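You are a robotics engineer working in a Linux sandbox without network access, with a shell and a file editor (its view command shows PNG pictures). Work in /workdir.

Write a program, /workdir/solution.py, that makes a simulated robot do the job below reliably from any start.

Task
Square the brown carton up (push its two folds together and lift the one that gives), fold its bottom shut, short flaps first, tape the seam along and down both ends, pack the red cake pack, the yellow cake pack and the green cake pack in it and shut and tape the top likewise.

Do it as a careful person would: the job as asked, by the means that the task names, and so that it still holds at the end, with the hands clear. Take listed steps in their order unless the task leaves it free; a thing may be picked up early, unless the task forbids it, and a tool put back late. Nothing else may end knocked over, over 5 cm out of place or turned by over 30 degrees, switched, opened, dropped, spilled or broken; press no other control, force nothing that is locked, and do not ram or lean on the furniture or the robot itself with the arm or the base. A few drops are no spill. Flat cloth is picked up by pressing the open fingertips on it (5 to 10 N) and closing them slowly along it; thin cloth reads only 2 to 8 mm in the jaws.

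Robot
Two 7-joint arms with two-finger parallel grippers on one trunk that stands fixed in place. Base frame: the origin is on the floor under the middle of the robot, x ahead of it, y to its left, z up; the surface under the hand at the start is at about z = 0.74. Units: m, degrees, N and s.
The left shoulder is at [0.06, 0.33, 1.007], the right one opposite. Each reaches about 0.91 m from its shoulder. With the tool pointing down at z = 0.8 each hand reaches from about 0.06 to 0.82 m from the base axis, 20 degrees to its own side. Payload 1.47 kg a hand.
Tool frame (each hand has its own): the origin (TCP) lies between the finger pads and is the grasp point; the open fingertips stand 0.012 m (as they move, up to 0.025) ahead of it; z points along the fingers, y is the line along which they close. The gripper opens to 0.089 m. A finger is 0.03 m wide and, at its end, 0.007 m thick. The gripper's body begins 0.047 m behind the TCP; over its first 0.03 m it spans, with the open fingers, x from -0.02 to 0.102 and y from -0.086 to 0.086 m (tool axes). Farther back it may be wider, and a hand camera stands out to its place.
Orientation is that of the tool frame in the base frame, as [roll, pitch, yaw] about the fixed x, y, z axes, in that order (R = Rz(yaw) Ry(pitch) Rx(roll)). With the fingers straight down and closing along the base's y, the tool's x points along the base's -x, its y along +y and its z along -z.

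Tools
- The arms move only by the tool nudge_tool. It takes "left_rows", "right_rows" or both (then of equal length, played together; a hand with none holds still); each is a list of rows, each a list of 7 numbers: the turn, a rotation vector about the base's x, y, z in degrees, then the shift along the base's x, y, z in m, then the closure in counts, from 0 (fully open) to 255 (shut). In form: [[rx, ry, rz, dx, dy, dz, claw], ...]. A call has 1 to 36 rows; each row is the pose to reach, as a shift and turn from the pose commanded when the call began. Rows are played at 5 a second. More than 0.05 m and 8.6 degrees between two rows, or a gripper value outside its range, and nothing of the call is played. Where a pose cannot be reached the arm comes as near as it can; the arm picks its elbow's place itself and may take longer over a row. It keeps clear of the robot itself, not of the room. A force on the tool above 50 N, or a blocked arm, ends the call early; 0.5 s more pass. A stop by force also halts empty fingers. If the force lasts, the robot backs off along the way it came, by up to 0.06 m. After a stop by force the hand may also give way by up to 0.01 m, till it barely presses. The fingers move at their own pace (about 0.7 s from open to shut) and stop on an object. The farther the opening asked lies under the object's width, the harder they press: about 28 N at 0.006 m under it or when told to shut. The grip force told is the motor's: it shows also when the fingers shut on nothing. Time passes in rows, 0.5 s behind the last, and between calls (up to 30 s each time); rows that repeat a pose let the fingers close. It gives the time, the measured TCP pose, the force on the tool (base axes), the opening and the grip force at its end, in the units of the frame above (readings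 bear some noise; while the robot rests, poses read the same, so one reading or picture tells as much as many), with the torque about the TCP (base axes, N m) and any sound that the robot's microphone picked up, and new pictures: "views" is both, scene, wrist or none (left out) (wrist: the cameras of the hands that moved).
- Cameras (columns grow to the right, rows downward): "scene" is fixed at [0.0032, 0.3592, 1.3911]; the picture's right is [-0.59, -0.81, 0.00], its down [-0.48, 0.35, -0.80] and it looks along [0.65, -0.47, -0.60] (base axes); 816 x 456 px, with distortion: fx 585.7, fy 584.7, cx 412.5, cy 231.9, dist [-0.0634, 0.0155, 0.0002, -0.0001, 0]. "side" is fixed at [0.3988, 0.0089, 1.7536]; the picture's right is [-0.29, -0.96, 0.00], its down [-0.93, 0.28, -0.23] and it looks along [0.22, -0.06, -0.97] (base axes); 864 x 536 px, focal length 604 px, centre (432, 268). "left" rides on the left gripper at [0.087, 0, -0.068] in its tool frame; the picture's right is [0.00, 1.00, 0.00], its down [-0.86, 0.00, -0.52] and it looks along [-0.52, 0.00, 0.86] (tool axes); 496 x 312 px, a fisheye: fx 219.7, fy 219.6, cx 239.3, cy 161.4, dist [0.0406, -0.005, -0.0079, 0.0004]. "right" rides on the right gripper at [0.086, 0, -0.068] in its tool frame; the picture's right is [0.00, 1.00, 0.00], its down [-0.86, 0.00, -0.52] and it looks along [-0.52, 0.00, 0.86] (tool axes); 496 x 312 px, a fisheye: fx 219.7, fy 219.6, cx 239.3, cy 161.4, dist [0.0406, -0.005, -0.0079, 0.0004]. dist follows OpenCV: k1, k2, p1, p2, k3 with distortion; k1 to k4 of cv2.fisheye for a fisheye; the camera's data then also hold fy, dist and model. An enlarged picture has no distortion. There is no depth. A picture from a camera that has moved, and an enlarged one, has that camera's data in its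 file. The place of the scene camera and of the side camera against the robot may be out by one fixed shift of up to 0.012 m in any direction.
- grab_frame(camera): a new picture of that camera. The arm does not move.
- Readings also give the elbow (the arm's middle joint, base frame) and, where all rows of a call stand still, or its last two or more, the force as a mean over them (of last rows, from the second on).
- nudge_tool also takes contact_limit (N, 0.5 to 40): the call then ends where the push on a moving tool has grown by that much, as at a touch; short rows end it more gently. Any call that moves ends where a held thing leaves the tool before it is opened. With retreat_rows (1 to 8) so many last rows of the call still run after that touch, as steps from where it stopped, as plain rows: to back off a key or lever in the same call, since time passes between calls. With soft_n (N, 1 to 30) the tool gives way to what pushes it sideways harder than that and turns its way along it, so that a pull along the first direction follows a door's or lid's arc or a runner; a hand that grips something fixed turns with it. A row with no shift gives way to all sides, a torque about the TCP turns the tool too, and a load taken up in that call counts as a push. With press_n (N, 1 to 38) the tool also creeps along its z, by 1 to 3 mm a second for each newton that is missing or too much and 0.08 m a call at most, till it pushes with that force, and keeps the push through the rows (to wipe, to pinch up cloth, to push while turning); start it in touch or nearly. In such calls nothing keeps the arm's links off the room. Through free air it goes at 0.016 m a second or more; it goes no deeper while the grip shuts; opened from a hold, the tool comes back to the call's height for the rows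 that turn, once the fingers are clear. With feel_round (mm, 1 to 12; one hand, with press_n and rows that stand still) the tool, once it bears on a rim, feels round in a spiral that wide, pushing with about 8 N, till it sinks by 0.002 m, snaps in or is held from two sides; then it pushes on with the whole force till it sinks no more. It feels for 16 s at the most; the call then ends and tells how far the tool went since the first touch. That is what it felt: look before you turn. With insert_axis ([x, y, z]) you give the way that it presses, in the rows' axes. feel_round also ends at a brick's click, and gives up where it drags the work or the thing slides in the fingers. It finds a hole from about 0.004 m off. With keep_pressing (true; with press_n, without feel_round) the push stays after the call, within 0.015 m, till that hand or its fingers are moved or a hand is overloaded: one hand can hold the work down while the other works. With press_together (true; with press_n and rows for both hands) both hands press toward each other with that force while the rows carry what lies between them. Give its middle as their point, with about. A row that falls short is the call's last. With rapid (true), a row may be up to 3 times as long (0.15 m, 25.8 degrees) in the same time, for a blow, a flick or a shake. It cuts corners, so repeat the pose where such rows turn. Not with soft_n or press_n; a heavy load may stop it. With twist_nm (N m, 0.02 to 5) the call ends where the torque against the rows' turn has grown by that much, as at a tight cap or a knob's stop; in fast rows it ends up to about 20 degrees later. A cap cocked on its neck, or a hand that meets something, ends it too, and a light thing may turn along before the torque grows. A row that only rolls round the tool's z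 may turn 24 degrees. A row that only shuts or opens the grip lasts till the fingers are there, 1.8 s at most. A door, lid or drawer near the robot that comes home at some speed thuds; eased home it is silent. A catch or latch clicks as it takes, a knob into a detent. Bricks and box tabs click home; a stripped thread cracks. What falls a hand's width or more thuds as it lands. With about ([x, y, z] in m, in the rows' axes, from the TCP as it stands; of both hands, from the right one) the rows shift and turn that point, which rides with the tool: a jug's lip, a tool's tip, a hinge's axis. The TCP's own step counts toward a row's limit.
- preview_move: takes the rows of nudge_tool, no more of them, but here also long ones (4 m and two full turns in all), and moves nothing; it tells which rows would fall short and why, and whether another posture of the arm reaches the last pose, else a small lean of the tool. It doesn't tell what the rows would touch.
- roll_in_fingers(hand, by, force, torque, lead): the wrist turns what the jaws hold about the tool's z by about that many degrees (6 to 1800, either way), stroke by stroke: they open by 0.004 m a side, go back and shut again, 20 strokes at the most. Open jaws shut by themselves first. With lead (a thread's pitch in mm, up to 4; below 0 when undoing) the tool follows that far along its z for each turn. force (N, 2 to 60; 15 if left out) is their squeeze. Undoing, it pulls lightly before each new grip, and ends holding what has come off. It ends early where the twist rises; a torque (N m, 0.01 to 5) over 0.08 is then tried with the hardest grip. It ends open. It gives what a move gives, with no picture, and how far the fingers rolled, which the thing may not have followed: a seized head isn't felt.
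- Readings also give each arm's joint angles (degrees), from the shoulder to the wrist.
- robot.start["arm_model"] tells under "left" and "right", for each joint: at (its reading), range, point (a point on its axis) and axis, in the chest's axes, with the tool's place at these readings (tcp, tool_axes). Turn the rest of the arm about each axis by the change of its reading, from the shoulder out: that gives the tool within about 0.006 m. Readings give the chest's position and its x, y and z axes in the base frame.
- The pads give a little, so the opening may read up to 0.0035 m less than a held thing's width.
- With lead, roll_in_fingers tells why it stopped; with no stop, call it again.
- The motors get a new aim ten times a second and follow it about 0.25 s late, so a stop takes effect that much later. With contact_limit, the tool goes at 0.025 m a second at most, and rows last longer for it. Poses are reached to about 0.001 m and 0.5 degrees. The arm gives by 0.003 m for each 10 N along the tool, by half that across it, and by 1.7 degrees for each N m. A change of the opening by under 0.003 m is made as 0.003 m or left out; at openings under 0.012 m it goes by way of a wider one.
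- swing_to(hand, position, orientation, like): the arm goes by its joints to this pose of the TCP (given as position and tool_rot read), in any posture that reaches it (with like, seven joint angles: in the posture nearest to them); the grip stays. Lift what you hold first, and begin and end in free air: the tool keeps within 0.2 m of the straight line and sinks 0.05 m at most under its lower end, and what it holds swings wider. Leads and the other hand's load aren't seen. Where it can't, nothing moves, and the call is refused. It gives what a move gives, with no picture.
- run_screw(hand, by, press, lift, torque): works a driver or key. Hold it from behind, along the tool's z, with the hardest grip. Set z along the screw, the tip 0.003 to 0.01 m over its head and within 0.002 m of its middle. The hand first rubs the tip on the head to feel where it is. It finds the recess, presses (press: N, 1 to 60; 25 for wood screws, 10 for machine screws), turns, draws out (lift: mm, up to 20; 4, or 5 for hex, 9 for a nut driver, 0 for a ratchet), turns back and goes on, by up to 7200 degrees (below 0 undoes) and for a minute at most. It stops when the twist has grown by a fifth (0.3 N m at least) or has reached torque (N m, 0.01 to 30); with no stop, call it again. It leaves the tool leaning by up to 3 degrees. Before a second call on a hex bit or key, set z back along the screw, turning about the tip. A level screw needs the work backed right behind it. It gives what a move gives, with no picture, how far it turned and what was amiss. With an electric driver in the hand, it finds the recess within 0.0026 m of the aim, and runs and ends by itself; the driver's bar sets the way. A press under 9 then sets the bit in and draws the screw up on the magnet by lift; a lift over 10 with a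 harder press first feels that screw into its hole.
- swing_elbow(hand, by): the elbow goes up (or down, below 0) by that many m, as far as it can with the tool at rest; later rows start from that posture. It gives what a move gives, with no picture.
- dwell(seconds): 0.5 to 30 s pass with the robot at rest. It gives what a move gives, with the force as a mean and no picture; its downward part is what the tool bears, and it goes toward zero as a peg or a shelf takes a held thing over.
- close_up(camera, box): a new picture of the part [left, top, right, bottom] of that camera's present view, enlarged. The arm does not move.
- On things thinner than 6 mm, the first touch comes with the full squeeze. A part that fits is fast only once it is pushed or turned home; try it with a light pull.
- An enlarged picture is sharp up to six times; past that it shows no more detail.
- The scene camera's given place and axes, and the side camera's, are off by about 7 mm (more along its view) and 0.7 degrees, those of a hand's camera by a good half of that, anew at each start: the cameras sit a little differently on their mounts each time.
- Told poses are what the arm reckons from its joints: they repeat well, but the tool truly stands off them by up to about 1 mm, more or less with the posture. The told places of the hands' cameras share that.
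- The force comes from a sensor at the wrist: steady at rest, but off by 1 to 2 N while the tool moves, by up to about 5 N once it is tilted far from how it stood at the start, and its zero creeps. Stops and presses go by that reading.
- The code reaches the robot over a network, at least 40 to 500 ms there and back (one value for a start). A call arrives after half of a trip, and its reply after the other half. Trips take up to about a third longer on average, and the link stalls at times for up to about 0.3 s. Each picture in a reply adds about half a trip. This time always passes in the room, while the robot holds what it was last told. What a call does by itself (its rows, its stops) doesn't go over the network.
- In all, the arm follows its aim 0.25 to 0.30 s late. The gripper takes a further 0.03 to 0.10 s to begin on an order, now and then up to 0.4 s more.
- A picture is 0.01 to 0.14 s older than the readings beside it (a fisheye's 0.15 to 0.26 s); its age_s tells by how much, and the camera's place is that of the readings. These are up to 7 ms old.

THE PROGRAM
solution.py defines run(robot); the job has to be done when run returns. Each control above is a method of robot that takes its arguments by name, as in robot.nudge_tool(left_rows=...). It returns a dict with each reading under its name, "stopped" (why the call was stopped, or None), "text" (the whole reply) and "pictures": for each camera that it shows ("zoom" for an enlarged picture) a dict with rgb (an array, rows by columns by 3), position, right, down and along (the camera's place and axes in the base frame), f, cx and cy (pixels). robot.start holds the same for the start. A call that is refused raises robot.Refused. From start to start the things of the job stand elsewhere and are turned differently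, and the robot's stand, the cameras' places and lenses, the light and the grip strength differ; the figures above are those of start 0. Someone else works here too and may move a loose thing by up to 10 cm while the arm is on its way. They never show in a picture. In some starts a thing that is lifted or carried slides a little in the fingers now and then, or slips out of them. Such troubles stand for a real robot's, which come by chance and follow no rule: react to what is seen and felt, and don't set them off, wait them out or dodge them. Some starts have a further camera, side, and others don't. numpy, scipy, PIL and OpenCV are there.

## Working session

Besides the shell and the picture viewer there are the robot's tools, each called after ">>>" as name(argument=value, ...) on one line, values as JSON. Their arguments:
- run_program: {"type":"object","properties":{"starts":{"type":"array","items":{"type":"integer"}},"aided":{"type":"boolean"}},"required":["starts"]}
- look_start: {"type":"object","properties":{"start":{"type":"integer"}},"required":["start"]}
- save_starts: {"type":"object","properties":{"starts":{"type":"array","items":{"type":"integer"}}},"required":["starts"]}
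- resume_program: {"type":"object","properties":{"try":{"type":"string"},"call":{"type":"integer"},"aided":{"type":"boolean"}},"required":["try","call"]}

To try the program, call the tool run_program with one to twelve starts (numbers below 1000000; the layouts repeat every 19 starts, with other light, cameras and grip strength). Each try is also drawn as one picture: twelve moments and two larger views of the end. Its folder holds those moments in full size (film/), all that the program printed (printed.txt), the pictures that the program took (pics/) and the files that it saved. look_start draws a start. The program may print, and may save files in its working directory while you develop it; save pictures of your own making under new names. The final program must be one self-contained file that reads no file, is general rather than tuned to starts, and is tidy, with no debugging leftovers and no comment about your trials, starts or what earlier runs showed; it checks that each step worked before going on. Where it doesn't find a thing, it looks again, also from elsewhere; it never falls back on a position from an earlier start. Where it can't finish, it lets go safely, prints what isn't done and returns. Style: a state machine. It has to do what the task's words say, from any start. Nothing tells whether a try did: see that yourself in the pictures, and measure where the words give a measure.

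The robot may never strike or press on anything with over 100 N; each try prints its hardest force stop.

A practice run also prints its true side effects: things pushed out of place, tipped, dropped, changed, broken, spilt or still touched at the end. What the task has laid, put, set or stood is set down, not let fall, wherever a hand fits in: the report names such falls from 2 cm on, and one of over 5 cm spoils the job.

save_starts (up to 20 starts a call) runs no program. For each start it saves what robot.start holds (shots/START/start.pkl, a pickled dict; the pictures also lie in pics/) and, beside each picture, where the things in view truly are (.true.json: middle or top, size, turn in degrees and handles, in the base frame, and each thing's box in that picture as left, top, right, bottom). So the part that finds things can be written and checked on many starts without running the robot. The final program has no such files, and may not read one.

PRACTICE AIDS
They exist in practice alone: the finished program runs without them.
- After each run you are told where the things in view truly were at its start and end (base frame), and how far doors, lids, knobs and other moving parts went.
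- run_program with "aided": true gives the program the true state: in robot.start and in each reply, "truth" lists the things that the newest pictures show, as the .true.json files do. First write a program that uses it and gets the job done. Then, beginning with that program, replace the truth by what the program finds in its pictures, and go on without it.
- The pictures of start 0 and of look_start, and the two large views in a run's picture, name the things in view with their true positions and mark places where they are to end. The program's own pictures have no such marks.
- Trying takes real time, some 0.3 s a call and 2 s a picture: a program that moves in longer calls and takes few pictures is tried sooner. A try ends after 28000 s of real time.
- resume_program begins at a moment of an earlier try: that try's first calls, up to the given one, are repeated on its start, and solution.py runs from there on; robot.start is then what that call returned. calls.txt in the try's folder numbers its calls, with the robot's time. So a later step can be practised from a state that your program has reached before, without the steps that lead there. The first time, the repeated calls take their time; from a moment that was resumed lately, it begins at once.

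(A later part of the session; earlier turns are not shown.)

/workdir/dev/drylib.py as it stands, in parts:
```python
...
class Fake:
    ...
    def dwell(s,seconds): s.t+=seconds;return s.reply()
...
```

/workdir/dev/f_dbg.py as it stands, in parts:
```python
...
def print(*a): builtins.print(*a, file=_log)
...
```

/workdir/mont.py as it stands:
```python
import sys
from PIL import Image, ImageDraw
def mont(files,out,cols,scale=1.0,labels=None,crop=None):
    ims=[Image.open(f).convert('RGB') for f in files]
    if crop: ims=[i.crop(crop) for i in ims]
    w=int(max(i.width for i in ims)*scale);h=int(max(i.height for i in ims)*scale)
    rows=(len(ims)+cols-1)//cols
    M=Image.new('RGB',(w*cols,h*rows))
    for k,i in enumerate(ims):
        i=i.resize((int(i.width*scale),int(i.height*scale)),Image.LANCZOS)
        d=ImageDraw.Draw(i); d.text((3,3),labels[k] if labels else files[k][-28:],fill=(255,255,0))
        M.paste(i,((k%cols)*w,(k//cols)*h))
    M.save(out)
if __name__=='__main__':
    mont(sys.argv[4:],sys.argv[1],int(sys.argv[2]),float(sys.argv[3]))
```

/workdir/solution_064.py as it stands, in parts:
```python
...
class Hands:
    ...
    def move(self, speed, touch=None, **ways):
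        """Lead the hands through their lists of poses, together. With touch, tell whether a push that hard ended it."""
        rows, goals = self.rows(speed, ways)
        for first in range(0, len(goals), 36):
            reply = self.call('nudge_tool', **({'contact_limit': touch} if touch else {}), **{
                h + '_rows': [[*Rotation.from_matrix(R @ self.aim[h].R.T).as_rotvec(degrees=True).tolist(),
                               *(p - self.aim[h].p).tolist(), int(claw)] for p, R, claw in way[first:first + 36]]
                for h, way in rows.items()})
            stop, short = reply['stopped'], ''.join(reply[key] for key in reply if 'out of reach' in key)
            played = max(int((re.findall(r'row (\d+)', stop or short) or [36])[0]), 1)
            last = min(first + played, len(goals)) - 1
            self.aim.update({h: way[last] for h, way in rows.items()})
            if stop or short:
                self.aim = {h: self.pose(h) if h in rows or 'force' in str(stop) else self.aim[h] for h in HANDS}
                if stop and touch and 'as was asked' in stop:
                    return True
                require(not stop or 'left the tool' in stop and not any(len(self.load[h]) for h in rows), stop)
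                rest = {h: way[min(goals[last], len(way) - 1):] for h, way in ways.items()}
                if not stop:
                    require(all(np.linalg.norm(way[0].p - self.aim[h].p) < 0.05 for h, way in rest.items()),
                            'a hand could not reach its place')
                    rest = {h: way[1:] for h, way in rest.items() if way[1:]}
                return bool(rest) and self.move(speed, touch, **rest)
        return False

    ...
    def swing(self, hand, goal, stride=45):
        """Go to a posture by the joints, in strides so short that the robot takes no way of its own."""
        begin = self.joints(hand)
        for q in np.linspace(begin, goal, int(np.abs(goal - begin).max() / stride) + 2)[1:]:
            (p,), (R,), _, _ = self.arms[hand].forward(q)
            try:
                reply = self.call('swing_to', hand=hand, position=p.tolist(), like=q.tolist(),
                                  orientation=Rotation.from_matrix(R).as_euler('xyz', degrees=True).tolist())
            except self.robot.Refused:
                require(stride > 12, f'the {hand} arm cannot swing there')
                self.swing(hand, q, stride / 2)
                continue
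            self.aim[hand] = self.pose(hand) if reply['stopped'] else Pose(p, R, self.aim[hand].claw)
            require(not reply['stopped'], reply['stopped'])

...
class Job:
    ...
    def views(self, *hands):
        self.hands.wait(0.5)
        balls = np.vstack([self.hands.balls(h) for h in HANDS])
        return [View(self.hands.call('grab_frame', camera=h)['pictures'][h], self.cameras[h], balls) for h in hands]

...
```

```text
fetch_gun: the tape gun is not between the jaws
fetch_gun: the tape gun is not between the jaws
Not done: shutting and taping its bottom, packing the red pack, packing the yellow pack, packing the green pack, shutting and taping its top, seeing to what has slipped.

start 94: the program ran to its end; ended at 1342 s after 773 calls; force stops 0; side effects: none; picture: runs/064_start94/film.png
truly, at the start (base frame, m): brown carton middle [0.613, -0.194, 0.742], turned -73.0 degrees; red cake pack middle [0.548, 0.057, 0.759], turned 66.0 degrees; brown carton inside top [0.575, -0.206, 0.823], turned -73.0 degrees; yellow cake pack middle [0.725, 0.021, 0.759], turned 19.0 degrees; green cake pack middle [0.701, 0.201, 0.759], turned -115.0 degrees; brown carton left bottom flap middle [0.527, -0.195, 0.748], turned to 0.0 degrees (shut 90.0, open 0.0); brown carton front bottom flap middle [0.53, -0.22, 0.742], turned to 0.0 degrees (shut 90.0, open 0.0); brown carton left wall middle [0.605, -0.17, 0.748], turned to 2.0 degrees (shut 90.0, open 0.0); brown carton back bottom flap middle [0.578, -0.372, 0.751], turned to 0.0 degrees (shut 90.0, open 0.0); brown carton left top flap middle [0.684, -0.146, 0.748], turned to 0.0 degrees (shut 90.0, open 0.0); brown carton right bottom flap middle [0.589, -0.395, 0.745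], turned to -0.0 degrees (shut 90.0, open 0.0); brown carton front top flap middle [0.695, -0.168, 0.742], turned to 0.0 degrees (shut 90.0, open 0.0); brown carton back wall middle [0.66, -0.347, 0.751], turned to 178.0 degrees (shut 90.0, open 0.0); brown carton back top flap middle [0.743, -0.321, 0.751], turned to 0.0 degrees (shut 90.0, open 0.0)
truly, at the end (base frame, m): brown carton middle [0.64, -0.072, 0.787], turned -73.0 degrees; red cake pack middle [0.585, -0.172, 0.766], turned 18.0 degrees; brown carton inside top [0.562, -0.097, 0.748], turned -73.0 degrees; yellow cake pack middle [0.537, -0.025, 0.766], turned 18.0 degrees; green cake pack middle [0.562, -0.098, 0.766], turned -162.0 degrees; brown carton left top flap middle [0.543, -0.035, 0.829], turned to 90.0 degrees (shut 90.0, open 0.0); brown carton right top flap middle [0.581, -0.161, 0.829], turned to 90.0 degrees (shut 90.0, open 0.0); brown carton left wall middle [0.53, 0.004, 0.787], turned to 89.0 degrees (shut 90.0, open 0.0); brown carton right wall middle [0.594, -0.2, 0.787], turned to 89.0 degrees (shut 90.0, open 0.0); brown carton back top flap middle [0.523, -0.112, 0.833], turned to 90.3 degrees (shut 90.0, open 0.0); brown carton front top flap middle [0.601, -0.085, 0.833], turned to 90.3 degrees (shut 90.0, open 0.0); brown carton left bottom flap middle [0.543, -0.035, 0.745], turned to 89.7 degrees (shut 90.0, open 0.0); brown carton back wall middle [0.484, -0.124, 0.787], turned to 91.0 degrees (shut 90.0, open 0.0); brown carton back bottom flap middle [0.523, -0.112, 0.742], turned to 90.0 degrees (shut 90.0, open 0.0); blue tape gun middle [0.676, -0.545, 0.769], turned 2.0 degrees; brown carton front bottom flap middle [0.601, -0.085, 0.742], turned to 90.0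 degrees (shut 90.0, open 0.0)
truly, parts that move: brown carton left bottom flap turns from 90 (shut) to 0 (open) degrees: 0 at the start, 0 to 124.1 on the way, 89.7 at the end; brown carton front bottom flap turns from 90 (shut) to 0 (open) degrees: 0 at the start, 0 to 90.3 on the way, 90 at the end; brown carton left wall turns from 90 (shut) to 0 (open) degrees: 2 at the start, 2 to 135 on the way, 89 at the end; brown carton back bottom flap turns from 90 (shut) to 0 (open) degrees: 0 at the start, 0 to 90.3 on the way, 90 at the end; brown carton left top flap turns from 90 (shut) to 0 (open) degrees: 0 at the start, 0 to 115.7 on the way, 90 at the end; brown carton right bottom flap turns from 90 (shut) to 0 (open) degrees: -0 at the start, -0 to 119.7 on the way, 89.7 at the end; brown carton front top flap turns from 90 (shut) to 0 (open) degrees: 0 at the start, -56.4 to 90.3 on the way, 90.3 at the end; brown carton back wall turns from 90 (shut) to 0 (open) degrees: 178 at the start, 45 to 178 on the way, 91 at the end
The carton is packed, and taped at both ends.

start 95: the program ran to its end; ended at 1421 s after 826 calls; force stops 0; side effects: none; picture: runs/064_start95/film.png
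truly, at the start (base frame, m): brown carton middle [0.583, -0.168, 0.742], turned -117.0 degrees; red cake pack middle [0.583, 0.136, 0.759], turned -107.0 degrees; brown carton inside top [0.547, -0.15, 0.823], turned -117.0 degrees; yellow cake pack middle [0.624, 0.28, 0.759], turned -2.0 degrees; green cake pack middle [0.728, 0.133, 0.759], turned 178.0 degrees; brown carton back bottom flap middle [0.433, -0.271, 0.751], turned to 0.0 degrees (shut 90.0, open 0.0); brown carton front bottom flap middle [0.506, -0.128, 0.742], turned to 0.0 degrees (shut 90.0, open 0.0); brown carton left bottom flap middle [0.521, -0.108, 0.748], turned to 0.0 degrees (shut 90.0, open 0.0); brown carton right bottom flap middle [0.425, -0.295, 0.745], turned to -0.0 degrees (shut 90.0, open 0.0); brown carton back wall middle [0.51, -0.31, 0.751], turned to 178.0 degrees (shut 90.0, open 0.0); brown carton left wall middle [0.594, -0.145, 0.748], turned to 2.0 degrees (shut 90.0, open 0.0); brown carton right wall middle [0.498, -0.333, 0.745], turned to 2.0 degrees (shut 90.0, open 0.0); brown carton back top flap middle [0.587, -0.349, 0.751], turned to 0.0 degrees (shut 90.0, open 0.0); brown carton left top flap middle [0.668, -0.183, 0.748], turned to 0.0 degrees (shut 90.0, open 0.0); brown carton front top flap middle [0.66, -0.207, 0.742], turned to 0.0 degrees (shut 90.0, open 0.0); brown carton right top flap middle [0.572, -0.37, 0.745], turned to -0.0 degrees (shut 90.0, open 0.0)
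truly, at the end (base frame, m): brown carton middle [0.571, -0.106, 0.787], turned -71.0 degrees; red cake pack middle [0.52, -0.206, 0.766], turned -160.0 degrees; brown carton inside top [0.494, -0.132, 0.748], turned -71.0 degrees; yellow cake pack middle [0.468, -0.061, 0.766], turned 20.0 degrees; green cake pack middle [0.496, -0.132, 0.766], turned -161.0 degrees; brown carton right top flap middle [0.515, -0.196, 0.829], turned to 90.0 degrees (shut 90.0, open 0.0); brown carton left top flap middle [0.474, -0.07, 0.829], turned to 90.0 degrees (shut 90.0, open 0.0); brown carton left wall middle [0.46, -0.032, 0.787], turned to 88.6 degrees (shut 90.0, open 0.0); brown carton right wall middle [0.528, -0.235, 0.787], turned to 88.6 degrees (shut 90.0, open 0.0); brown carton back top flap middle [0.456, -0.148, 0.833], turned to 90.3 degrees (shut 90.0, open 0.0); brown carton front top flap middle [0.533, -0.119, 0.833], turned to 90.3 degrees (shut 90.0, open 0.0); brown carton left bottom flap middle [0.474, -0.07, 0.745], turned to 89.7 degrees (shut 90.0, open 0.0); brown carton back wall middle [0.417, -0.161, 0.787], turned to 91.4 degrees (shut 90.0, open 0.0); blue tape gun middle [0.694, -0.489, 0.769], turned 0.0 degrees; brown carton back bottom flap middle [0.456, -0.148, 0.742], turned to 90.0 degrees (shut 90.0, open 0.0); brown carton front bottom flap middle [0.533, -0.119, 0.742], turned to 90.0 degrees (shut 90.0, open 0.0)
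truly, parts that move: brown carton back bottom flap turns from 90 (shut) to 0 (open) degrees: 0 at the start, 0 to 90.3 on the way, 90 at the end; brown carton front bottom flap turns from 90 (shut) to 0 (open) degrees: 0 at the start, 0 to 90.3 on the way, 90 at the end; brown carton left bottom flap turns from 90 (shut) to 0 (open) degrees: 0 at the start, 0 to 123.4 on the way, 89.7 at the end; brown carton right bottom flap turns from 90 (shut) to 0 (open) degrees: -0 at the start, -0 to 120.1 on the way, 89.7 at the end; brown carton back wall turns from 90 (shut) to 0 (open) degrees: 178 at the start, 45 to 178 on the way, 91.4 at the end; brown carton left wall turns from 90 (shut) to 0 (open) degrees: 2 at the start, 2 to 135 on the way, 88.6 at the end; brown carton right wall turns from 90 (shut) to 0 (open) degrees: 2 at the start, 2 to 135 on the way, 88.6 at the end; brown carton back top flap turns from 90 (shut) to 0 (open) degrees: 0 at the start, -45.1 to 90.3 on the way, 90.3 at the end
tape: stopped (right hand): the held thing left the tool; the commanded pose is now the measured one
pack: the fingers do not go down round the red pack
The carton is packed, and taped at both ends.

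start 96: the program ran to its end; ended at 1511 s after 880 calls; force stops 0; side effects: none; picture: runs/064_start96/film.png
truly, at the start (base frame, m): red cake pack middle [0.535, 0.259, 0.759], turned -130.0 degrees; brown carton inside top [0.492, -0.083, 0.823], turned -103.0 degrees; yellow cake pack middle [0.485, 0.116, 0.759], turned -160.0 degrees; green cake pack middle [0.713, 0.078, 0.759], turned -153.0 degrees; brown carton left bottom flap middle [0.456, -0.048, 0.748], turned to 0.0 degrees (shut 90.0, open 0.0); brown carton back bottom flap middle [0.41, -0.228, 0.751], turned to 0.0 degrees (shut 90.0, open 0.0); brown carton front bottom flap middle [0.446, -0.072, 0.742], turned to 0.0 degrees (shut 90.0, open 0.0); brown carton back wall middle [0.494, -0.247, 0.751], turned to 178.0 degrees (shut 90.0, open 0.0); brown carton left wall middle [0.536, -0.067, 0.748], turned to 2.0 degrees (shut 90.0, open 0.0); brown carton right bottom flap middle [0.408, -0.253, 0.745], turned to -0.0 degrees (shut 90.0, open 0.0); brown carton right wall middle [0.488, -0.272, 0.745], turned to 2.0 degrees (shut 90.0, open 0.0); brown carton left top flap middle [0.616, -0.086, 0.748], turned to 0.0 degrees (shut 90.0, open 0.0); brown carton back top flap middle [0.578, -0.267, 0.751], turned to 0.0 degrees (shut 90.0, open 0.0); brown carton front top flap middle [0.614, -0.112, 0.742], turned to 0.0 degrees (shut 90.0, open 0.0); brown carton right top flap middle [0.568, -0.291, 0.745], turned to -0.0 degrees (shut 90.0, open 0.0)
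truly, at the end (base frame, m): brown carton middle [0.587, -0.096, 0.787], turned -68.0 degrees; red cake pack middle [0.544, -0.197, 0.766], turned -157.0 degrees; brown carton inside top [0.511, -0.127, 0.748], turned -68.0 degrees; yellow cake pack middle [0.484, -0.056, 0.766], turned -157.0 degrees; green cake pack middle [0.512, -0.126, 0.766], turned -158.0 degrees; brown carton right top flap middle [0.536, -0.189, 0.829], turned to 90.0 degrees (shut 90.0, open 0.0); brown carton left top flap middle [0.486, -0.066, 0.829], turned to 90.0 degrees (shut 90.0, open 0.0); brown carton right wall middle [0.552, -0.226, 0.787], turned to 89.8 degrees (shut 90.0, open 0.0); brown carton left wall middle [0.47, -0.029, 0.787], turned to 89.8 degrees (shut 90.0, open 0.0); brown carton back top flap middle [0.473, -0.143, 0.833], turned to 90.3 degrees (shut 90.0, open 0.0); brown carton front top flap middle [0.549, -0.112, 0.833], turned to 90.3 degrees (shut 90.0, open 0.0); brown carton left bottom flap middle [0.486, -0.066, 0.745], turned to 89.7 degrees (shut 90.0, open 0.0); brown carton back wall middle [0.435, -0.159, 0.787], turned to 90.2 degrees (shut 90.0, open 0.0); blue tape gun middle [0.647, -0.561, 0.769], turned 21.0 degrees; brown carton back bottom flap middle [0.473, -0.143, 0.742], turned to 90.0 degrees (shut 90.0, open 0.0); brown carton front bottom flap middle [0.549, -0.112, 0.742], turned to 90.0 degrees (shut 90.0, open 0.0)
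truly, parts that move: brown carton left bottom flap turns from 90 (shut) to 0 (open) degrees: 0 at the start, 0 to 122.1 on the way, 89.7 at the end; brown carton back bottom flap turns from 90 (shut) to 0 (open) degrees: 0 at the start, 0 to 90.3 on the way, 90 at the end; brown carton front bottom flap turns from 90 (shut) to 0 (open) degrees: 0 at the start, 0 to 90.3 on the way, 90 at the end; brown carton back wall turns from 90 (shut) to 0 (open) degrees: 178 at the start, 45 to 178 on the way, 90.2 at the end; brown carton left wall turns from 90 (shut) to 0 (open) degrees: 2 at the start, 2 to 135 on the way, 89.8 at the end; brown carton right bottom flap turns from 90 (shut) to 0 (open) degrees: -0 at the start, -0 to 120.8 on the way, 89.7 at the end; brown carton right wall turns from 90 (shut) to 0 (open) degrees: 2 at the start, 2 to 135 on the way, 89.8 at the end; brown carton left top flap turns from 90 (shut) to 0 (open) degrees: 0 at the start, 0 to 115.7 on the way, 90 at the end
tape: stopped (right hand): the held thing left the tool; the commanded pose is now the measured one
tape: stopped (right hand): the held thing left the tool; the commanded pose is now the measured one
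The carton is packed, and taped at both ends.

start 97: the program ran to its end; ended at 1330 s after 693 calls; force stops 0; side effects: none; picture: runs/064_start97/film.png
truly, at the start (base frame, m): brown carton middle [0.546, -0.002, 0.742], turned -95.0 degrees; red cake pack middle [0.411, 0.177, 0.759], turned -67.0 degrees; brown carton inside top [0.507, 0.001, 0.823], turned -95.0 degrees; yellow cake pack middle [0.543, 0.265, 0.759], turned -52.0 degrees; green cake pack middle [0.768, 0.278, 0.759], turned -2.0 degrees; brown carton left wall middle [0.548, 0.023, 0.748], turned to 2.0 degrees (shut 90.0, open 0.0); brown carton back wall middle [0.533, -0.162, 0.751], turned to 178.0 degrees (shut 90.0, open 0.0); brown carton left bottom flap middle [0.466, 0.03, 0.748], turned to 0.0 degrees (shut 90.0, open 0.0); brown carton front bottom flap middle [0.46, 0.005, 0.742], turned to 0.0 degrees (shut 90.0, open 0.0); brown carton back bottom flap middle [0.447, -0.154, 0.751], turned to 0.0 degrees (shut 90.0, open 0.0); brown carton left top flap middle [0.63, 0.016, 0.748], turned to 0.0 degrees (shut 90.0, open 0.0); brown carton front top flap middle [0.632, -0.01, 0.742], turned to 0.0 degrees (shut 90.0, open 0.0); brown carton back top flap middle [0.619, -0.169, 0.751], turned to 0.0 degrees (shut 90.0, open 0.0); leaflet middle [0.829, -0.02, 0.873], turned -109.0 degrees
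truly, at the end (base frame, m): brown carton middle [0.568, -0.12, 0.787], turned -70.0 degrees; red cake pack middle [0.521, -0.22, 0.766], turned -159.0 degrees; brown carton inside top [0.491, -0.147, 0.748], turned -70.0 degrees; yellow cake pack middle [0.466, -0.076, 0.766], turned -159.0 degrees; green cake pack middle [0.494, -0.147, 0.766], turned 20.0 degrees; brown carton right top flap middle [0.514, -0.211, 0.829], turned to 90.0 degrees (shut 90.0, open 0.0); brown carton left top flap middle [0.47, -0.086, 0.829], turned to 90.0 degrees (shut 90.0, open 0.0); brown carton left wall middle [0.456, -0.048, 0.787], turned to 88.7 degrees (shut 90.0, open 0.0); brown carton right wall middle [0.528, -0.249, 0.787], turned to 88.7 degrees (shut 90.0, open 0.0); brown carton back top flap middle [0.454, -0.164, 0.833], turned to 90.3 degrees (shut 90.0, open 0.0); brown carton front top flap middle [0.53, -0.133, 0.833], turned to 90.3 degrees (shut 90.0, open 0.0); brown carton back wall middle [0.415, -0.178, 0.787], turned to 91.3 degrees (shut 90.0, open 0.0); brown carton left bottom flap middle [0.47, -0.086, 0.745], turned to 89.7 degrees (shut 90.0, open 0.0); blue tape gun middle [0.598, -0.463, 0.769], turned -15.0 degrees; brown carton back bottom flap middle [0.454, -0.164, 0.742], turned to 90.0 degrees (shut 90.0, open 0.0); brown carton front bottom flap middle [0.53, -0.133, 0.742], turned to 90.0 degrees (shut 90.0, open 0.0)
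truly, parts that move: brown carton left wall turns from 90 (shut) to 0 (open) degrees: 2 at the start, 2 to 135 on the way, 88.7 at the end; brown carton back wall turns from 90 (shut) to 0 (open) degrees: 178 at the start, 45 to 178 on the way, 91.3 at the end; brown carton left bottom flap turns from 90 (shut) to 0 (open) degrees: 0 at the start, 0 to 121.2 on the way, 89.7 at the end; brown carton front bottom flap turns from 90 (shut) to 0 (open) degrees: 0 at the start, 0 to 90.3 on the way, 90 at the end; brown carton back bottom flap turns from 90 (shut) to 0 (open) degrees: 0 at the start, 0 to 90.3 on the way, 90 at the end; brown carton left top flap turns from 90 (shut) to 0 (open) degrees: 0 at the start, 0 to 114 on the way, 90 at the end; brown carton front top flap turns from 90 (shut) to 0 (open) degrees: 0 at the start, -39.1 to 90.3 on the way, 90.3 at the end; brown carton back top flap turns from 90 (shut) to 0 (open) degrees: 0 at the start, -53.4 to 90.3 on the way, 90.3 at the end
The carton is packed, and taped at both ends.

start 98: the program ran to its end; ended at 1441 s after 782 calls; force stops 0; side effects: none; picture: runs/064_start98/film.png
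truly, at the start (base frame, m): brown carton middle [0.478, -0.176, 0.742], turned -103.0 degrees; red cake pack middle [0.702, -0.104, 0.759], turned -126.0 degrees; brown carton inside top [0.439, -0.167, 0.823], turned -103.0 degrees; yellow cake pack middle [0.441, 0.086, 0.759], turned -161.0 degrees; green cake pack middle [0.712, 0.081, 0.759], turned -76.0 degrees; brown carton left bottom flap middle [0.403, -0.132, 0.748], turned to 0.0 degrees (shut 90.0, open 0.0); brown carton back bottom flap middle [0.357, -0.311, 0.751], turned to 0.0 degrees (shut 90.0, open 0.0); brown carton left wall middle [0.483, -0.151, 0.748], turned to 2.0 degrees (shut 90.0, open 0.0); brown carton back wall middle [0.441, -0.331, 0.751], turned to 178.0 degrees (shut 90.0, open 0.0); brown carton right bottom flap middle [0.355, -0.337, 0.745], turned to -0.0 degrees (shut 90.0, open 0.0); brown carton front bottom flap middle [0.394, -0.156, 0.742], turned to 0.0 degrees (shut 90.0, open 0.0); brown carton right wall middle [0.435, -0.356, 0.745], turned to 2.0 degrees (shut 90.0, open 0.0); brown carton left top flap middle [0.564, -0.17, 0.748], turned to 0.0 degrees (shut 90.0, open 0.0); brown carton back top flap middle [0.525, -0.351, 0.751], turned to 0.0 degrees (shut 90.0, open 0.0); brown carton right top flap middle [0.515, -0.375, 0.745], turned to -0.0 degrees (shut 90.0, open 0.0); brown carton front top flap middle [0.562, -0.196, 0.742], turned to 0.0 degrees (shut 90.0, open 0.0)
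truly, at the end (base frame, m): brown carton middle [0.593, -0.104, 0.787], turned -75.0 degrees; red cake pack middle [0.535, -0.203, 0.766], turned -162.0 degrees; brown carton inside top [0.514, -0.126, 0.748], turned -75.0 degrees; yellow cake pack middle [0.495, -0.054, 0.766], turned -162.0 degrees; green cake pack middle [0.516, -0.128, 0.766], turned 15.0 degrees; brown carton right top flap middle [0.531, -0.193, 0.829], turned to 90.0 degrees (shut 90.0, open 0.0); brown carton left top flap middle [0.499, -0.065, 0.829], turned to 90.0 degrees (shut 90.0, open 0.0); brown carton left wall middle [0.486, -0.026, 0.787], turned to 87.7 degrees (shut 90.0, open 0.0); brown carton right wall middle [0.543, -0.232, 0.787], turned to 87.7 degrees (shut 90.0, open 0.0); brown carton back top flap middle [0.476, -0.143, 0.833], turned to 90.3 degrees (shut 90.0, open 0.0); brown carton front top flap middle [0.554, -0.115, 0.833], turned to 90.3 degrees (shut 90.0, open 0.0); brown carton left bottom flap middle [0.499, -0.065, 0.745], turned to 89.7 degrees (shut 90.0, open 0.0); brown carton back wall middle [0.437, -0.154, 0.787], turned to 92.3 degrees (shut 90.0, open 0.0); brown carton back bottom flap middle [0.476, -0.143, 0.742], turned to 90.0 degrees (shut 90.0, open 0.0); brown carton front bottom flap middle [0.554, -0.115, 0.742], turned to 90.0 degrees (shut 90.0, open 0.0); blue tape gun middle [0.654, -0.584, 0.769], turned 0.0 degrees
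truly, parts that move: brown carton left bottom flap turns from 90 (shut) to 0 (open) degrees: 0 at the start, 0 to 121.4 on the way, 89.7 at the end; brown carton back bottom flap turns from 90 (shut) to 0 (open) degrees: 0 at the start, 0 to 90.3 on the way, 90 at the end; brown carton left wall turns from 90 (shut) to 0 (open) degrees: 2 at the start, 2 to 135 on the way, 87.7 at the end; brown carton back wall turns from 90 (shut) to 0 (open) degrees: 178 at the start, 45 to 178 on the way, 92.3 at the end; brown carton right bottom flap turns from 90 (shut) to 0 (open) degrees: -0 at the start, -0 to 121.7 on the way, 89.7 at the end; brown carton front bottom flap turns from 90 (shut) to 0 (open) degrees: 0 at the start, 0 to 90.3 on the way, 90 at the end; brown carton right wall turns from 90 (shut) to 0 (open) degrees: 2 at the start, 2 to 135 on the way, 87.7 at the end; brown carton left top flap turns from 90 (shut) to 0 (open) degrees: 0 at the start, 0 to 113.7 on the way, 90 at the end
The carton is packed, and taped at both ends.

start 99: the program ran to its end; ended at 1409 s after 766 calls; force stops 0; side effects: none; picture: runs/064_start99/film.png
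truly, at the start (base frame, m): brown carton middle [0.571, -0.102, 0.742], turned -77.0 degrees; red cake pack middle [0.478, 0.113, 0.759], turned 86.0 degrees; brown carton inside top [0.533, -0.111, 0.823], turned -77.0 degrees; yellow cake pack middle [0.572, 0.182, 0.759], turned -105.0 degrees; green cake pack middle [0.756, 0.142, 0.759], turned -121.0 degrees; brown carton left bottom flap middle [0.485, -0.096, 0.748], turned to 0.0 degrees (shut 90.0, open 0.0); brown carton front bottom flap middle [0.487, -0.122, 0.742], turned to 0.0 degrees (shut 90.0, open 0.0); brown carton back bottom flap middle [0.523, -0.277, 0.751], turned to 0.0 degrees (shut 90.0, open 0.0); brown carton left wall middle [0.565, -0.078, 0.748], turned to 2.0 degrees (shut 90.0, open 0.0); brown carton back wall middle [0.607, -0.258, 0.751], turned to 178.0 degrees (shut 90.0, open 0.0); brown carton left top flap middle [0.646, -0.059, 0.748], turned to 0.0 degrees (shut 90.0, open 0.0); brown carton front top flap middle [0.655, -0.083, 0.742], turned to 0.0 degrees (shut 90.0, open 0.0); brown carton back top flap middle [0.691, -0.238, 0.751], turned to 0.0 degrees (shut 90.0, open 0.0)
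truly, at the end (base frame, m): brown carton middle [0.62, -0.107, 0.787], turned -70.0 degrees; red cake pack middle [0.57, -0.209, 0.766], turned 21.0 degrees; brown carton inside top [0.543, -0.134, 0.748], turned -70.0 degrees; yellow cake pack middle [0.518, -0.064, 0.766], turned -159.0 degrees; green cake pack middle [0.543, -0.137, 0.766], turned -160.0 degrees; brown carton left top flap middle [0.523, -0.074, 0.829], turned to 90.0 degrees (shut 90.0, open 0.0); brown carton right top flap middle [0.565, -0.199, 0.829], turned to 90.0 degrees (shut 90.0, open 0.0); brown carton left wall middle [0.508, -0.036, 0.787], turned to 88.5 degrees (shut 90.0, open 0.0); brown carton right wall middle [0.58, -0.237, 0.787], turned to 88.5 degrees (shut 90.0, open 0.0); brown carton back top flap middle [0.506, -0.152, 0.833], turned to 90.3 degrees (shut 90.0, open 0.0); brown carton front top flap middle [0.582, -0.121, 0.833], turned to 90.3 degrees (shut 90.0, open 0.0); brown carton left bottom flap middle [0.523, -0.074, 0.745], turned to 89.7 degrees (shut 90.0, open 0.0); brown carton back wall middle [0.468, -0.166, 0.787], turned to 91.5 degrees (shut 90.0, open 0.0); blue tape gun middle [0.749, -0.496, 0.769], turned 18.0 degrees; brown carton back bottom flap middle [0.506, -0.152, 0.742], turned to 90.0 degrees (shut 90.0, open 0.0); brown carton front bottom flap middle [0.582, -0.121, 0.742], turned to 90.0 degrees (shut 90.0, open 0.0)
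truly, parts that move: brown carton left bottom flap turns from 90 (shut) to 0 (open) degrees: 0 at the start, 0 to 121.4 on the way, 89.7 at the end; brown carton front bottom flap turns from 90 (shut) to 0 (open) degrees: 0 at the start, 0 to 90.3 on the way, 90 at the end; brown carton back bottom flap turns from 90 (shut) to 0 (open) degrees: 0 at the start, 0 to 90.3 on the way, 90 at the end; brown carton left wall turns from 90 (shut) to 0 (open) degrees: 2 at the start, 2 to 135 on the way, 88.5 at the end; brown carton back wall turns from 90 (shut) to 0 (open) degrees: 178 at the start, 45 to 178 on the way, 91.5 at the end; brown carton left top flap turns from 90 (shut) to 0 (open) degrees: 0 at the start, 0 to 114.6 on the way, 90 at the end; brown carton front top flap turns from 90 (shut) to 0 (open) degrees: 0 at the start, -41.3 to 90.3 on the way, 90.3 at the end; brown carton back top flap turns from 90 (shut) to 0 (open) degrees: 0 at the start, -52.3 to 90.3 on the way, 90.3 at the end
pack: stopped in row 5 (left hand): the held thing left the tool; the commanded pose is now the measured one
The carton is packed, and taped at both ends.
```

```bash
cd /workdir
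ls runs/064_start93/pics | grep png | sed 's/_left.png/l/;s/_right.png/r/' | tr '\n' ' ' | cut -c200-; tail -95 runs/064_start93/calls.txt | sed 's/ s / /;s/nudge_tool/n/;s/swing_to/s/;s/grab_frame/G/;s/dwell/d/' | tr '\n' ';'; cd runs/064_start93; python3 ../../mont.py ../../v/a.png 3 0.85 $(ls pics/*_right.png | tail -9); sed -n '/^class Gun/,/^class Held/p' ../../dev/f_eyes.py | sed -n 17,110p
```

```text
7r 257l 259r 331r 334r 338r 343r 353r 356r 359r 369r 380r 384r 388r 392r 403r 406r 409r 421r 424r 427r 436r 
300 482.5 d;301 482.6 G;302 484.9 n;303 487.4 n;304 489.4 n;305 490.1 n;306 494.5 n;307 496.2 s;308 497.8 n;309 498.9 d;310 498.9 G;311 500.1 s;312 501.2 d;313 501.2 G;314 503.0 s;315 504.1 d;316 504.2 G;317 512.6 n;318 514.2 s;319 515.8 s;320 517.3 s;321 518.9 s;322 520.4 s;323 522.0 s;324 523.1 d;325 523.1 G;326 525.5 n;327 528.1 n;328 529.5 n;329 530.8 n;330 535.6 n;331 537.2 s;332 538.6 s;333 540.2 s;334 541.6 n;335 542.7 d;336 542.8 G;337 544.4 s;338 545.4 d;339 545.5 G;340 547.0 s;341 548.4 s;342 549.4 d;343 549.5 G;344 557.9 n;345 559.4 s;346 560.4 d;347 560.5 G;348 562.7 n;349 565.3 n;350 566.6 n;351 567.8 n;352 572.4 n;353 573.7 s;354 575.0 s;355 576.1 n;356 577.2 d;357 577.2 G;358 578.5 s;359 579.6 d;360 579.6 G;361 581.3 s;362 582.3 d;363 582.4 G;364 591.6 n;365 593.1 s;366 594.5 s;367 595.6 s;368 606.8 n;369 608.0 s;370 609.3 s;371 610.6 s;372 612.2 n;373 613.2 d;374 613.3 G;375 614.5 s;376 615.5 d;377 615.6 G;378 617.5 s;379 618.6 d;380 618.6 G;381 626.0 n;382 627.6 s;383 629.1 s;384 630.6 s;385 632.1 s;386 633.7 s;387 635.2 s;388 636.3 d;389 636.4 G;390 638.5 n;391 641.1 n;392 642.4 n;393 643.6 n;394 648.4 n;
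    def pose(self):
        x, y, yaw, pitch, roll, rise = self.numbers
        axes = turn(Z, yaw) @ turn(Y, pitch) @ turn(X, roll)
        return axes, [x, y, TABLE + rise] + self.ROLL[2] * (Z - axes[:, 2])

    def balls(self):
        return np.array([*((*(self.ROLL + 0.028 * heading(a)), 0.031) for a in range(0, 360, 60)),
                         (0.14, -0.049, 0.042, 0.016), (0.14, -0.049, 0.016, 0.016), (0.105, -0.03, 0.029, 0.028),
                         (-0.14, -0.0175, 0.029, 0.018), (-0.11, -0.0175, 0.029, 0.018)])

    @staticmethod
    @functools.cache
    def parts():
        return [('blue', box(Gun.HANDLE + 0.0025 * X, EYE, [0.128, 0.022, 0.028])),
                *((f'blue hub {s}', b) for s in (-1, 1) for b in disc(Gun.ROLL + s * 0.0248 * Z, 0.0365, 0.002)),
                *(('tape', b) for b in disc(Gun.ROLL, 0.053, 0.0496)),
                ('', box([0.115, -0.042, 0.027], EYE, [0.078, 0.042, 0.05])),
                ('', box([0.012, -0.011, 0.001], EYE, [0.105, 0.064, 0.002])),
                ('', box([0.085, -0.028, 0.001], turn(Z, -44), [0.1, 0.04, 0.002]))]

    def pattern(self):
        return [('blue', 0.04, (-0.15, -0.03, -0.029, -0.006), 1), ('blue', 0.053, (0.005, 0.061, -0.018, 0.038), 1),
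                ('tape', 0.053, (-0.02, 0.086, -0.043, 0.063), 1)]

    def bulk(self):
        return placed([self.parts()[0][1], box([0.067, 0, 0.029], EYE, [0.174, 0.125, 0.058])], *self.pose())

    def settle(self):
        """Set a fallen gun that seems to lie about on the table exactly on it. Tell whether it can lie as it seems."""
        lowest = corners(self.boxes())[:, 2].min() - TABLE
        if abs(lowest) < 0.02:
            self.numbers[5] -= lowest
        self.spread[3:] = 0
        return lowest > -0.02

    def rolled(self, roll):
        """A fallen gun with its handle where this one's is, and that roll."""
        other = Gun(*self.numbers[:4], roll, self.numbers[5])
        other.numbers[[0, 1, 5]] += self.middle() - other.middle()
        return other

    def fallen(self, views, others):
        """The gun as these views show it best after a fall, if they do."""
        def fitted(guesses):
            for guess in guesses:
                adjust([guess], views, others)
            return sorted(guesses, key=Thing.merit, reverse=True)

        fits = fitted(self.guesses(views))
        fits += fitted([fit.rolled(roll) for fit in fits[:3] for roll in (0, 90, 180, 270)])
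        likely = [fit for fit in fits if fit.quality > 0.42 and fit.seen > 60 and fit.settle()]
        return max(likely, key=Thing.merit, default=None)

    def guesses(self, views, count=8):
        """Poses of any kind near to here that have the handle where all views show blue, and the roll in its place."""
        def share(kind, points):
            sums = sum(v.read(np.dstack([v.kinds[kind] * v.free, v.free]), points) for v in views)
            return sums[..., 0] / np.maximum(sums[..., 1], 2)

        grid = np.mgrid[-0.45:0.45:0.008, -0.45:0.45:0.008, 0.012:0.3:0.008].reshape(3, -1).T
        grid += [*self.numbers[:2], TABLE]
        blue, chance = grid[share('blue', grid) > 0.6], np.random.default_rng(0)
        if not len(blue):
            return []
        ends = chance.choice(blue, (2, 40000))
        tail, head = ends[:, np.argsort(np.abs(np.linalg.norm(ends[1] - ends[0], axis=1) - 0.09))[:6000]]
        line = head - tail
        angles = np.column_stack([bearing(line.T), -bearing([np.hypot(*line.T[:2]), line[:, 2]]),
                                  45 * chance.integers(8, size=len(line))])
        turns = Rotation.from_euler('ZYX', angles, degrees=True).as_matrix()

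        def at(points):
            return tail[:, None] + (np.array(points) - self.HANDLE + 0.052 * X) @ turns.transpose(0, 2, 1)

        ring = at([self.ROLL + 0.043 * heading(a) for a in range(-20, 201, 44)])
        scores = (2 * share('blue', at([self.HANDLE + s * X for s in np.linspace(-0.055, 0.045, 6)])).mean(1)
                  - 0.5 * share('blue', at([self.HANDLE - 0.072 * X]))[:, 0] + share('tape', ring).mean(1)
                  + 0.3 * share('pack', at([self.ROLLER]))[:, 0])
        scores -= 30 * shortfall(ring[..., 2].min(1), TABLE - 0.005)
        middles, found = at([self.ROLL * Z])[:, 0], []
        for _ in range(count):
            k = scores.argmax()
            found.append(Gun(*middles[k, :2], *angles[k], middles[k, 2] - TABLE - self.ROLL[2]))
            alike = np.abs(wrap(angles - angles[k])).max(1) < 30
            scores[alike & (np.linalg.norm(middles - middles[k], axis=1) < 0.05)] = -1
        return found


class Held(Thing):
```

View /workdir/v/a.png

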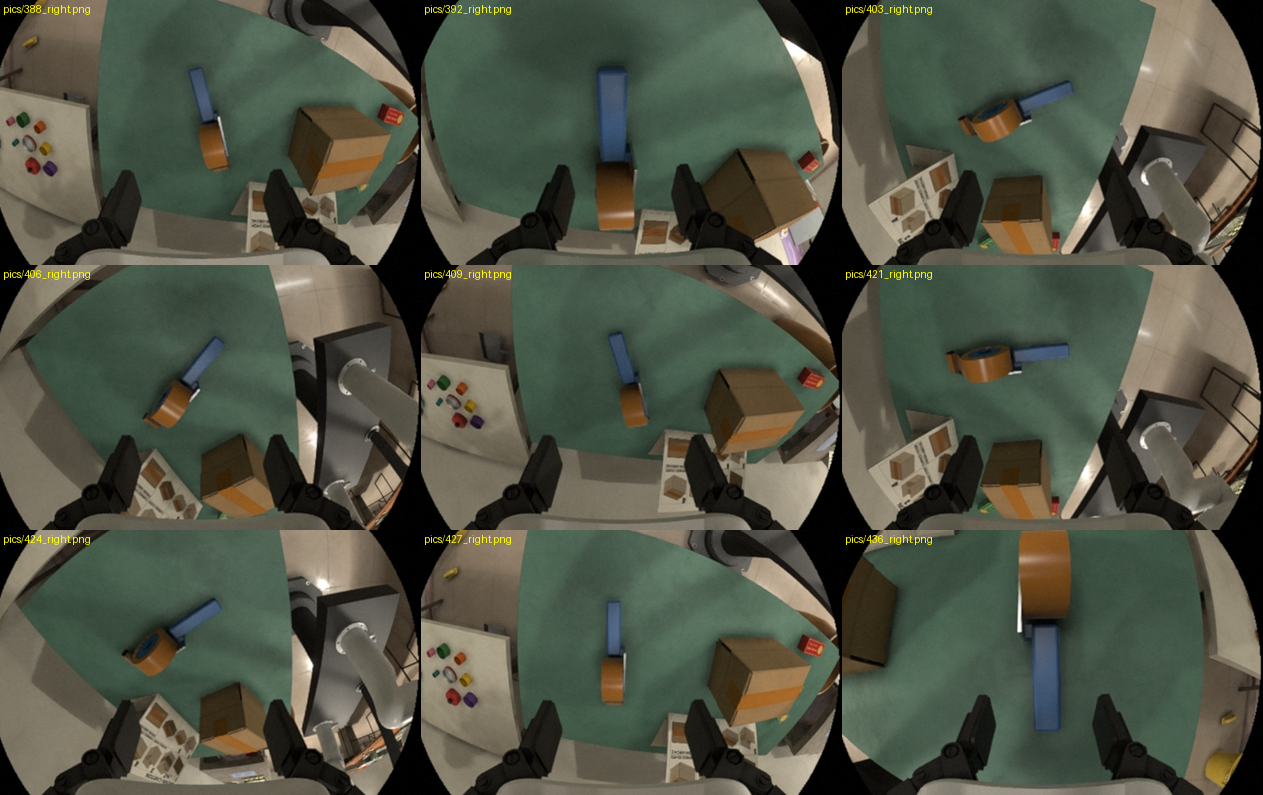

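```bash
cd /workdir && sed -n '268,302p' runs/064_start93/calls.txt | sed 's/ s / /;s/nudge_tool/n/;s/swing_to/s/;s/grab_frame/G/;s/dwell/d/' | tr '\n' ';'; cat go.py; cat > solution.py <<'EOF'
def run(robot):
    print({k: robot.start.get(k) for k in ('stopped', 'right_position', 'right_tool_rot', 'right_force', 'right_width', 'right_finger_force')})
    robot.dwell(seconds=0.5)
    r = robot.grab_frame(camera='right')
    print([t for t in r.get('truth') or [] if 'gun' in t['name']])
EOF
```

```text
268 424.9 n;269 426.1 s;270 427.8 s;271 430.1 s;272 432.2 s;273 433.4 s;274 435.8 n;275 440.1 s;276 441.2 s;277 442.6 s;278 444.1 s;279 446.3 s;280 447.9 s;281 451.7 n;282 453.8 s;283 455.2 s;284 457.4 s;285 458.8 s;286 460.2 s;287 462.6 n;288 463.6 d;289 463.7 G;290 465.4 s;291 466.4 d;292 466.5 G;293 468.0 s;294 469.4 s;295 470.4 d;296 470.5 G;297 479.0 n;298 480.2 s;299 481.5 s;300 482.5 d;301 482.6 G;302 484.9 n;#!/usr/bin/env python3
"""go.py [RUN:STATE[:k]] [-sSTATE[:skip]]  -> solution.py with the shim; prints the call to resume from"""
import sys,glob,pickle,zlib,base64,os,py_compile
def load(run):
    out=[]
    with open(glob.glob(f'/workdir/runs/{run}*')[0]+'/dump.pkl','rb') as f:
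        while True:
            try: out.append(pickle.load(f))
            except EOFError: return out
if __name__=='__main__':
    s=''.join(open(f'/workdir/dev/f_{f}.py').read() for f in 'head eyes arm hands job dbg'.split());stop={}
    for a in sys.argv[1:]:
        if a.startswith('-s'): n,*k=a[2:].split(':');stop[n]=int(k[0]) if k else 0
        elif a.startswith('-x'): s+=open(f'/workdir/dev/{a[2:]}.py').read()
        else:
            run,state,*k=a.split(':');d=[x for x in load(run) if x['kind']=='state' and x['state']==state][int(k[0]) if k else 0]
            if len(k)>1: d['state']=k[1]
            s+='SNAP=%r\n'%base64.b64encode(zlib.compress(pickle.dumps(d)));print('resume',os.path.basename(glob.glob(f'/workdir/runs/{run}*')[0]),'call',d['n'])
    open('/workdir/solution.py','w').write(s+f'STOP={stop}\n');py_compile.compile('/workdir/solution.py',doraise=True)
```

>>> resume_program(try="064_start93", call=392, aided=true)

```text
start 93: the program ran to its end; ended at 644 s after 2 calls; force stops 0; side effects: order gun is still touched; picture: runs/065_start93/film.png
truly, at the start (base frame, m): brown carton middle [0.381, -0.052, 0.742], turned -71.0 degrees; red cake pack middle [0.34, 0.148, 0.759], turned -81.0 degrees; brown carton inside top [0.344, -0.065, 0.823], turned -71.0 degrees; yellow cake pack middle [0.519, 0.142, 0.759], turned 78.0 degrees; green cake pack middle [0.642, 0.214, 0.759], turned -120.0 degrees; brown carton back top flap middle [0.515, -0.175, 0.751], turned to 0.0 degrees (shut 90.0, open 0.0); brown carton front top flap middle [0.463, -0.024, 0.742], turned to 0.0 degrees (shut 90.0, open 0.0); brown carton left top flap middle [0.451, -0.001, 0.748], turned to 0.0 degrees (shut 90.0, open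 0.0); brown carton back wall middle [0.434, -0.203, 0.751], turned to 178.0 degrees (shut 90.0, open 0.0); brown carton left wall middle [0.373, -0.028, 0.748], turned to 2.0 degrees (shut 90.0, open 0.0); brown carton right top flap middle [0.52, -0.2, 0.745], turned to -0.0 degrees (shut 90.0, open 0.0); brown carton right wall middle [0.442, -0.227, 0.745], turned to 2.0 degrees (shut 90.0, open 0.0); brown carton back bottom flap middle [0.352, -0.231, 0.751], turned to 0.0 degrees (shut 90.0, open 0.0); brown carton left bottom flap middle [0.295, -0.055, 0.748], turned to 0.0 degrees (shut 90.0, open 0.0); brown carton front bottom flap middle [0.3, -0.08, 0.742], turned to 0.0 degrees (shut 90.0, open 0.0); brown carton right bottom flap middle [0.364, -0.254, 0.745], turned to -0.0 degrees (shut 90.0, open 0.0)
truly, at the end (base frame, m): brown carton middle [0.422, -0.16, 0.866], turned -71.0 degrees; red cake pack middle [0.34, 0.148, 0.759], turned -81.0 degrees; brown carton inside top [0.499, -0.134, 0.906], turned -71.0 degrees; yellow cake pack middle [0.519, 0.142, 0.759], turned 78.0 degrees; green cake pack middle [0.642, 0.214, 0.759], turned -120.0 degrees; blue tape gun middle [0.584, -0.518, 0.786], turned 13.0 degrees; brown carton right top flap middle [0.534, -0.237, 0.784], turned to -0.0 degrees (shut 90.0, open 0.0); brown carton right wall middle [0.535, -0.237, 0.866], turned to 88.3 degrees (shut 90.0, open 0.0); brown carton right bottom flap middle [0.522, -0.198, 0.908], turned to 90.0 degrees (shut 90.0, open 0.0); brown carton front top flap middle [0.422, -0.16, 0.78], turned to 0.4 degrees (shut 90.0, open 0.0); brown carton front bottom flap middle [0.461, -0.147, 0.912], turned to 90.3 degrees (shut 90.0, open 0.0)
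truly, parts that move: brown carton back top flap turns from 90 (shut) to 0 (open) degrees: 0 at the start, 0 to 3.5 on the way, 1.9 at the end; brown carton front top flap turns from 90 (shut) to 0 (open) degrees: 0 at the start, -0.4 to 5.3 on the way, 0.4 at the end; brown carton left top flap turns from 90 (shut) to 0 (open) degrees: 0 at the start, 0 to 0 on the way, -0 at the end; brown carton back wall turns from 90 (shut) to 0 (open) degrees: 178 at the start, 45 to 178 on the way, 91.7 at the end; brown carton left wall turns from 90 (shut) to 0 (open) degrees: 2 at the start, 2 to 135 on the way, 88.3 at the end; brown carton right top flap turns from 90 (shut) to 0 (open) degrees: -0 at the start, -0 to -0 on the way, -0 at the end; brown carton right wall turns from 90 (shut) to 0 (open) degrees: 2 at the start, 2 to 135 on the way, 88.3 at the end; brown carton back bottom flap turns from 90 (shut) to 0 (open) degrees: 0 at the start, 0 to 90.3 on the way, 90.3 at the end
{'stopped': None, 'right_position': [0.4578, -0.5486, 0.7705], 'right_tool_rot': [-179.3, -39.9, 12.7], 'right_force': [-0.3, 0.5, 0.9], 'right_width': 0.0339, 'right_finger_force': 27.4}
[{'name': 'blue tape gun', 'centre': [0.584, -0.518, 0.786], 'size': [0.307, 0.125, 0.058], 'yaw': 13.0, 'tilt': 90, 'foot_top_z': [0.706, 0.865], 'handles': [[0.495, -0.539, 0.758]]}]
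```

```bash
cd /workdir && cp solution_064.py solution.py
```

```text
(no output)
```

>>> save_starts(starts=[93])

```text
shots/93: start.pkl, pics/000_scene.true.json, pics/000_right.true.json, pics/000_left.true.json, pics/000_side.true.json
```

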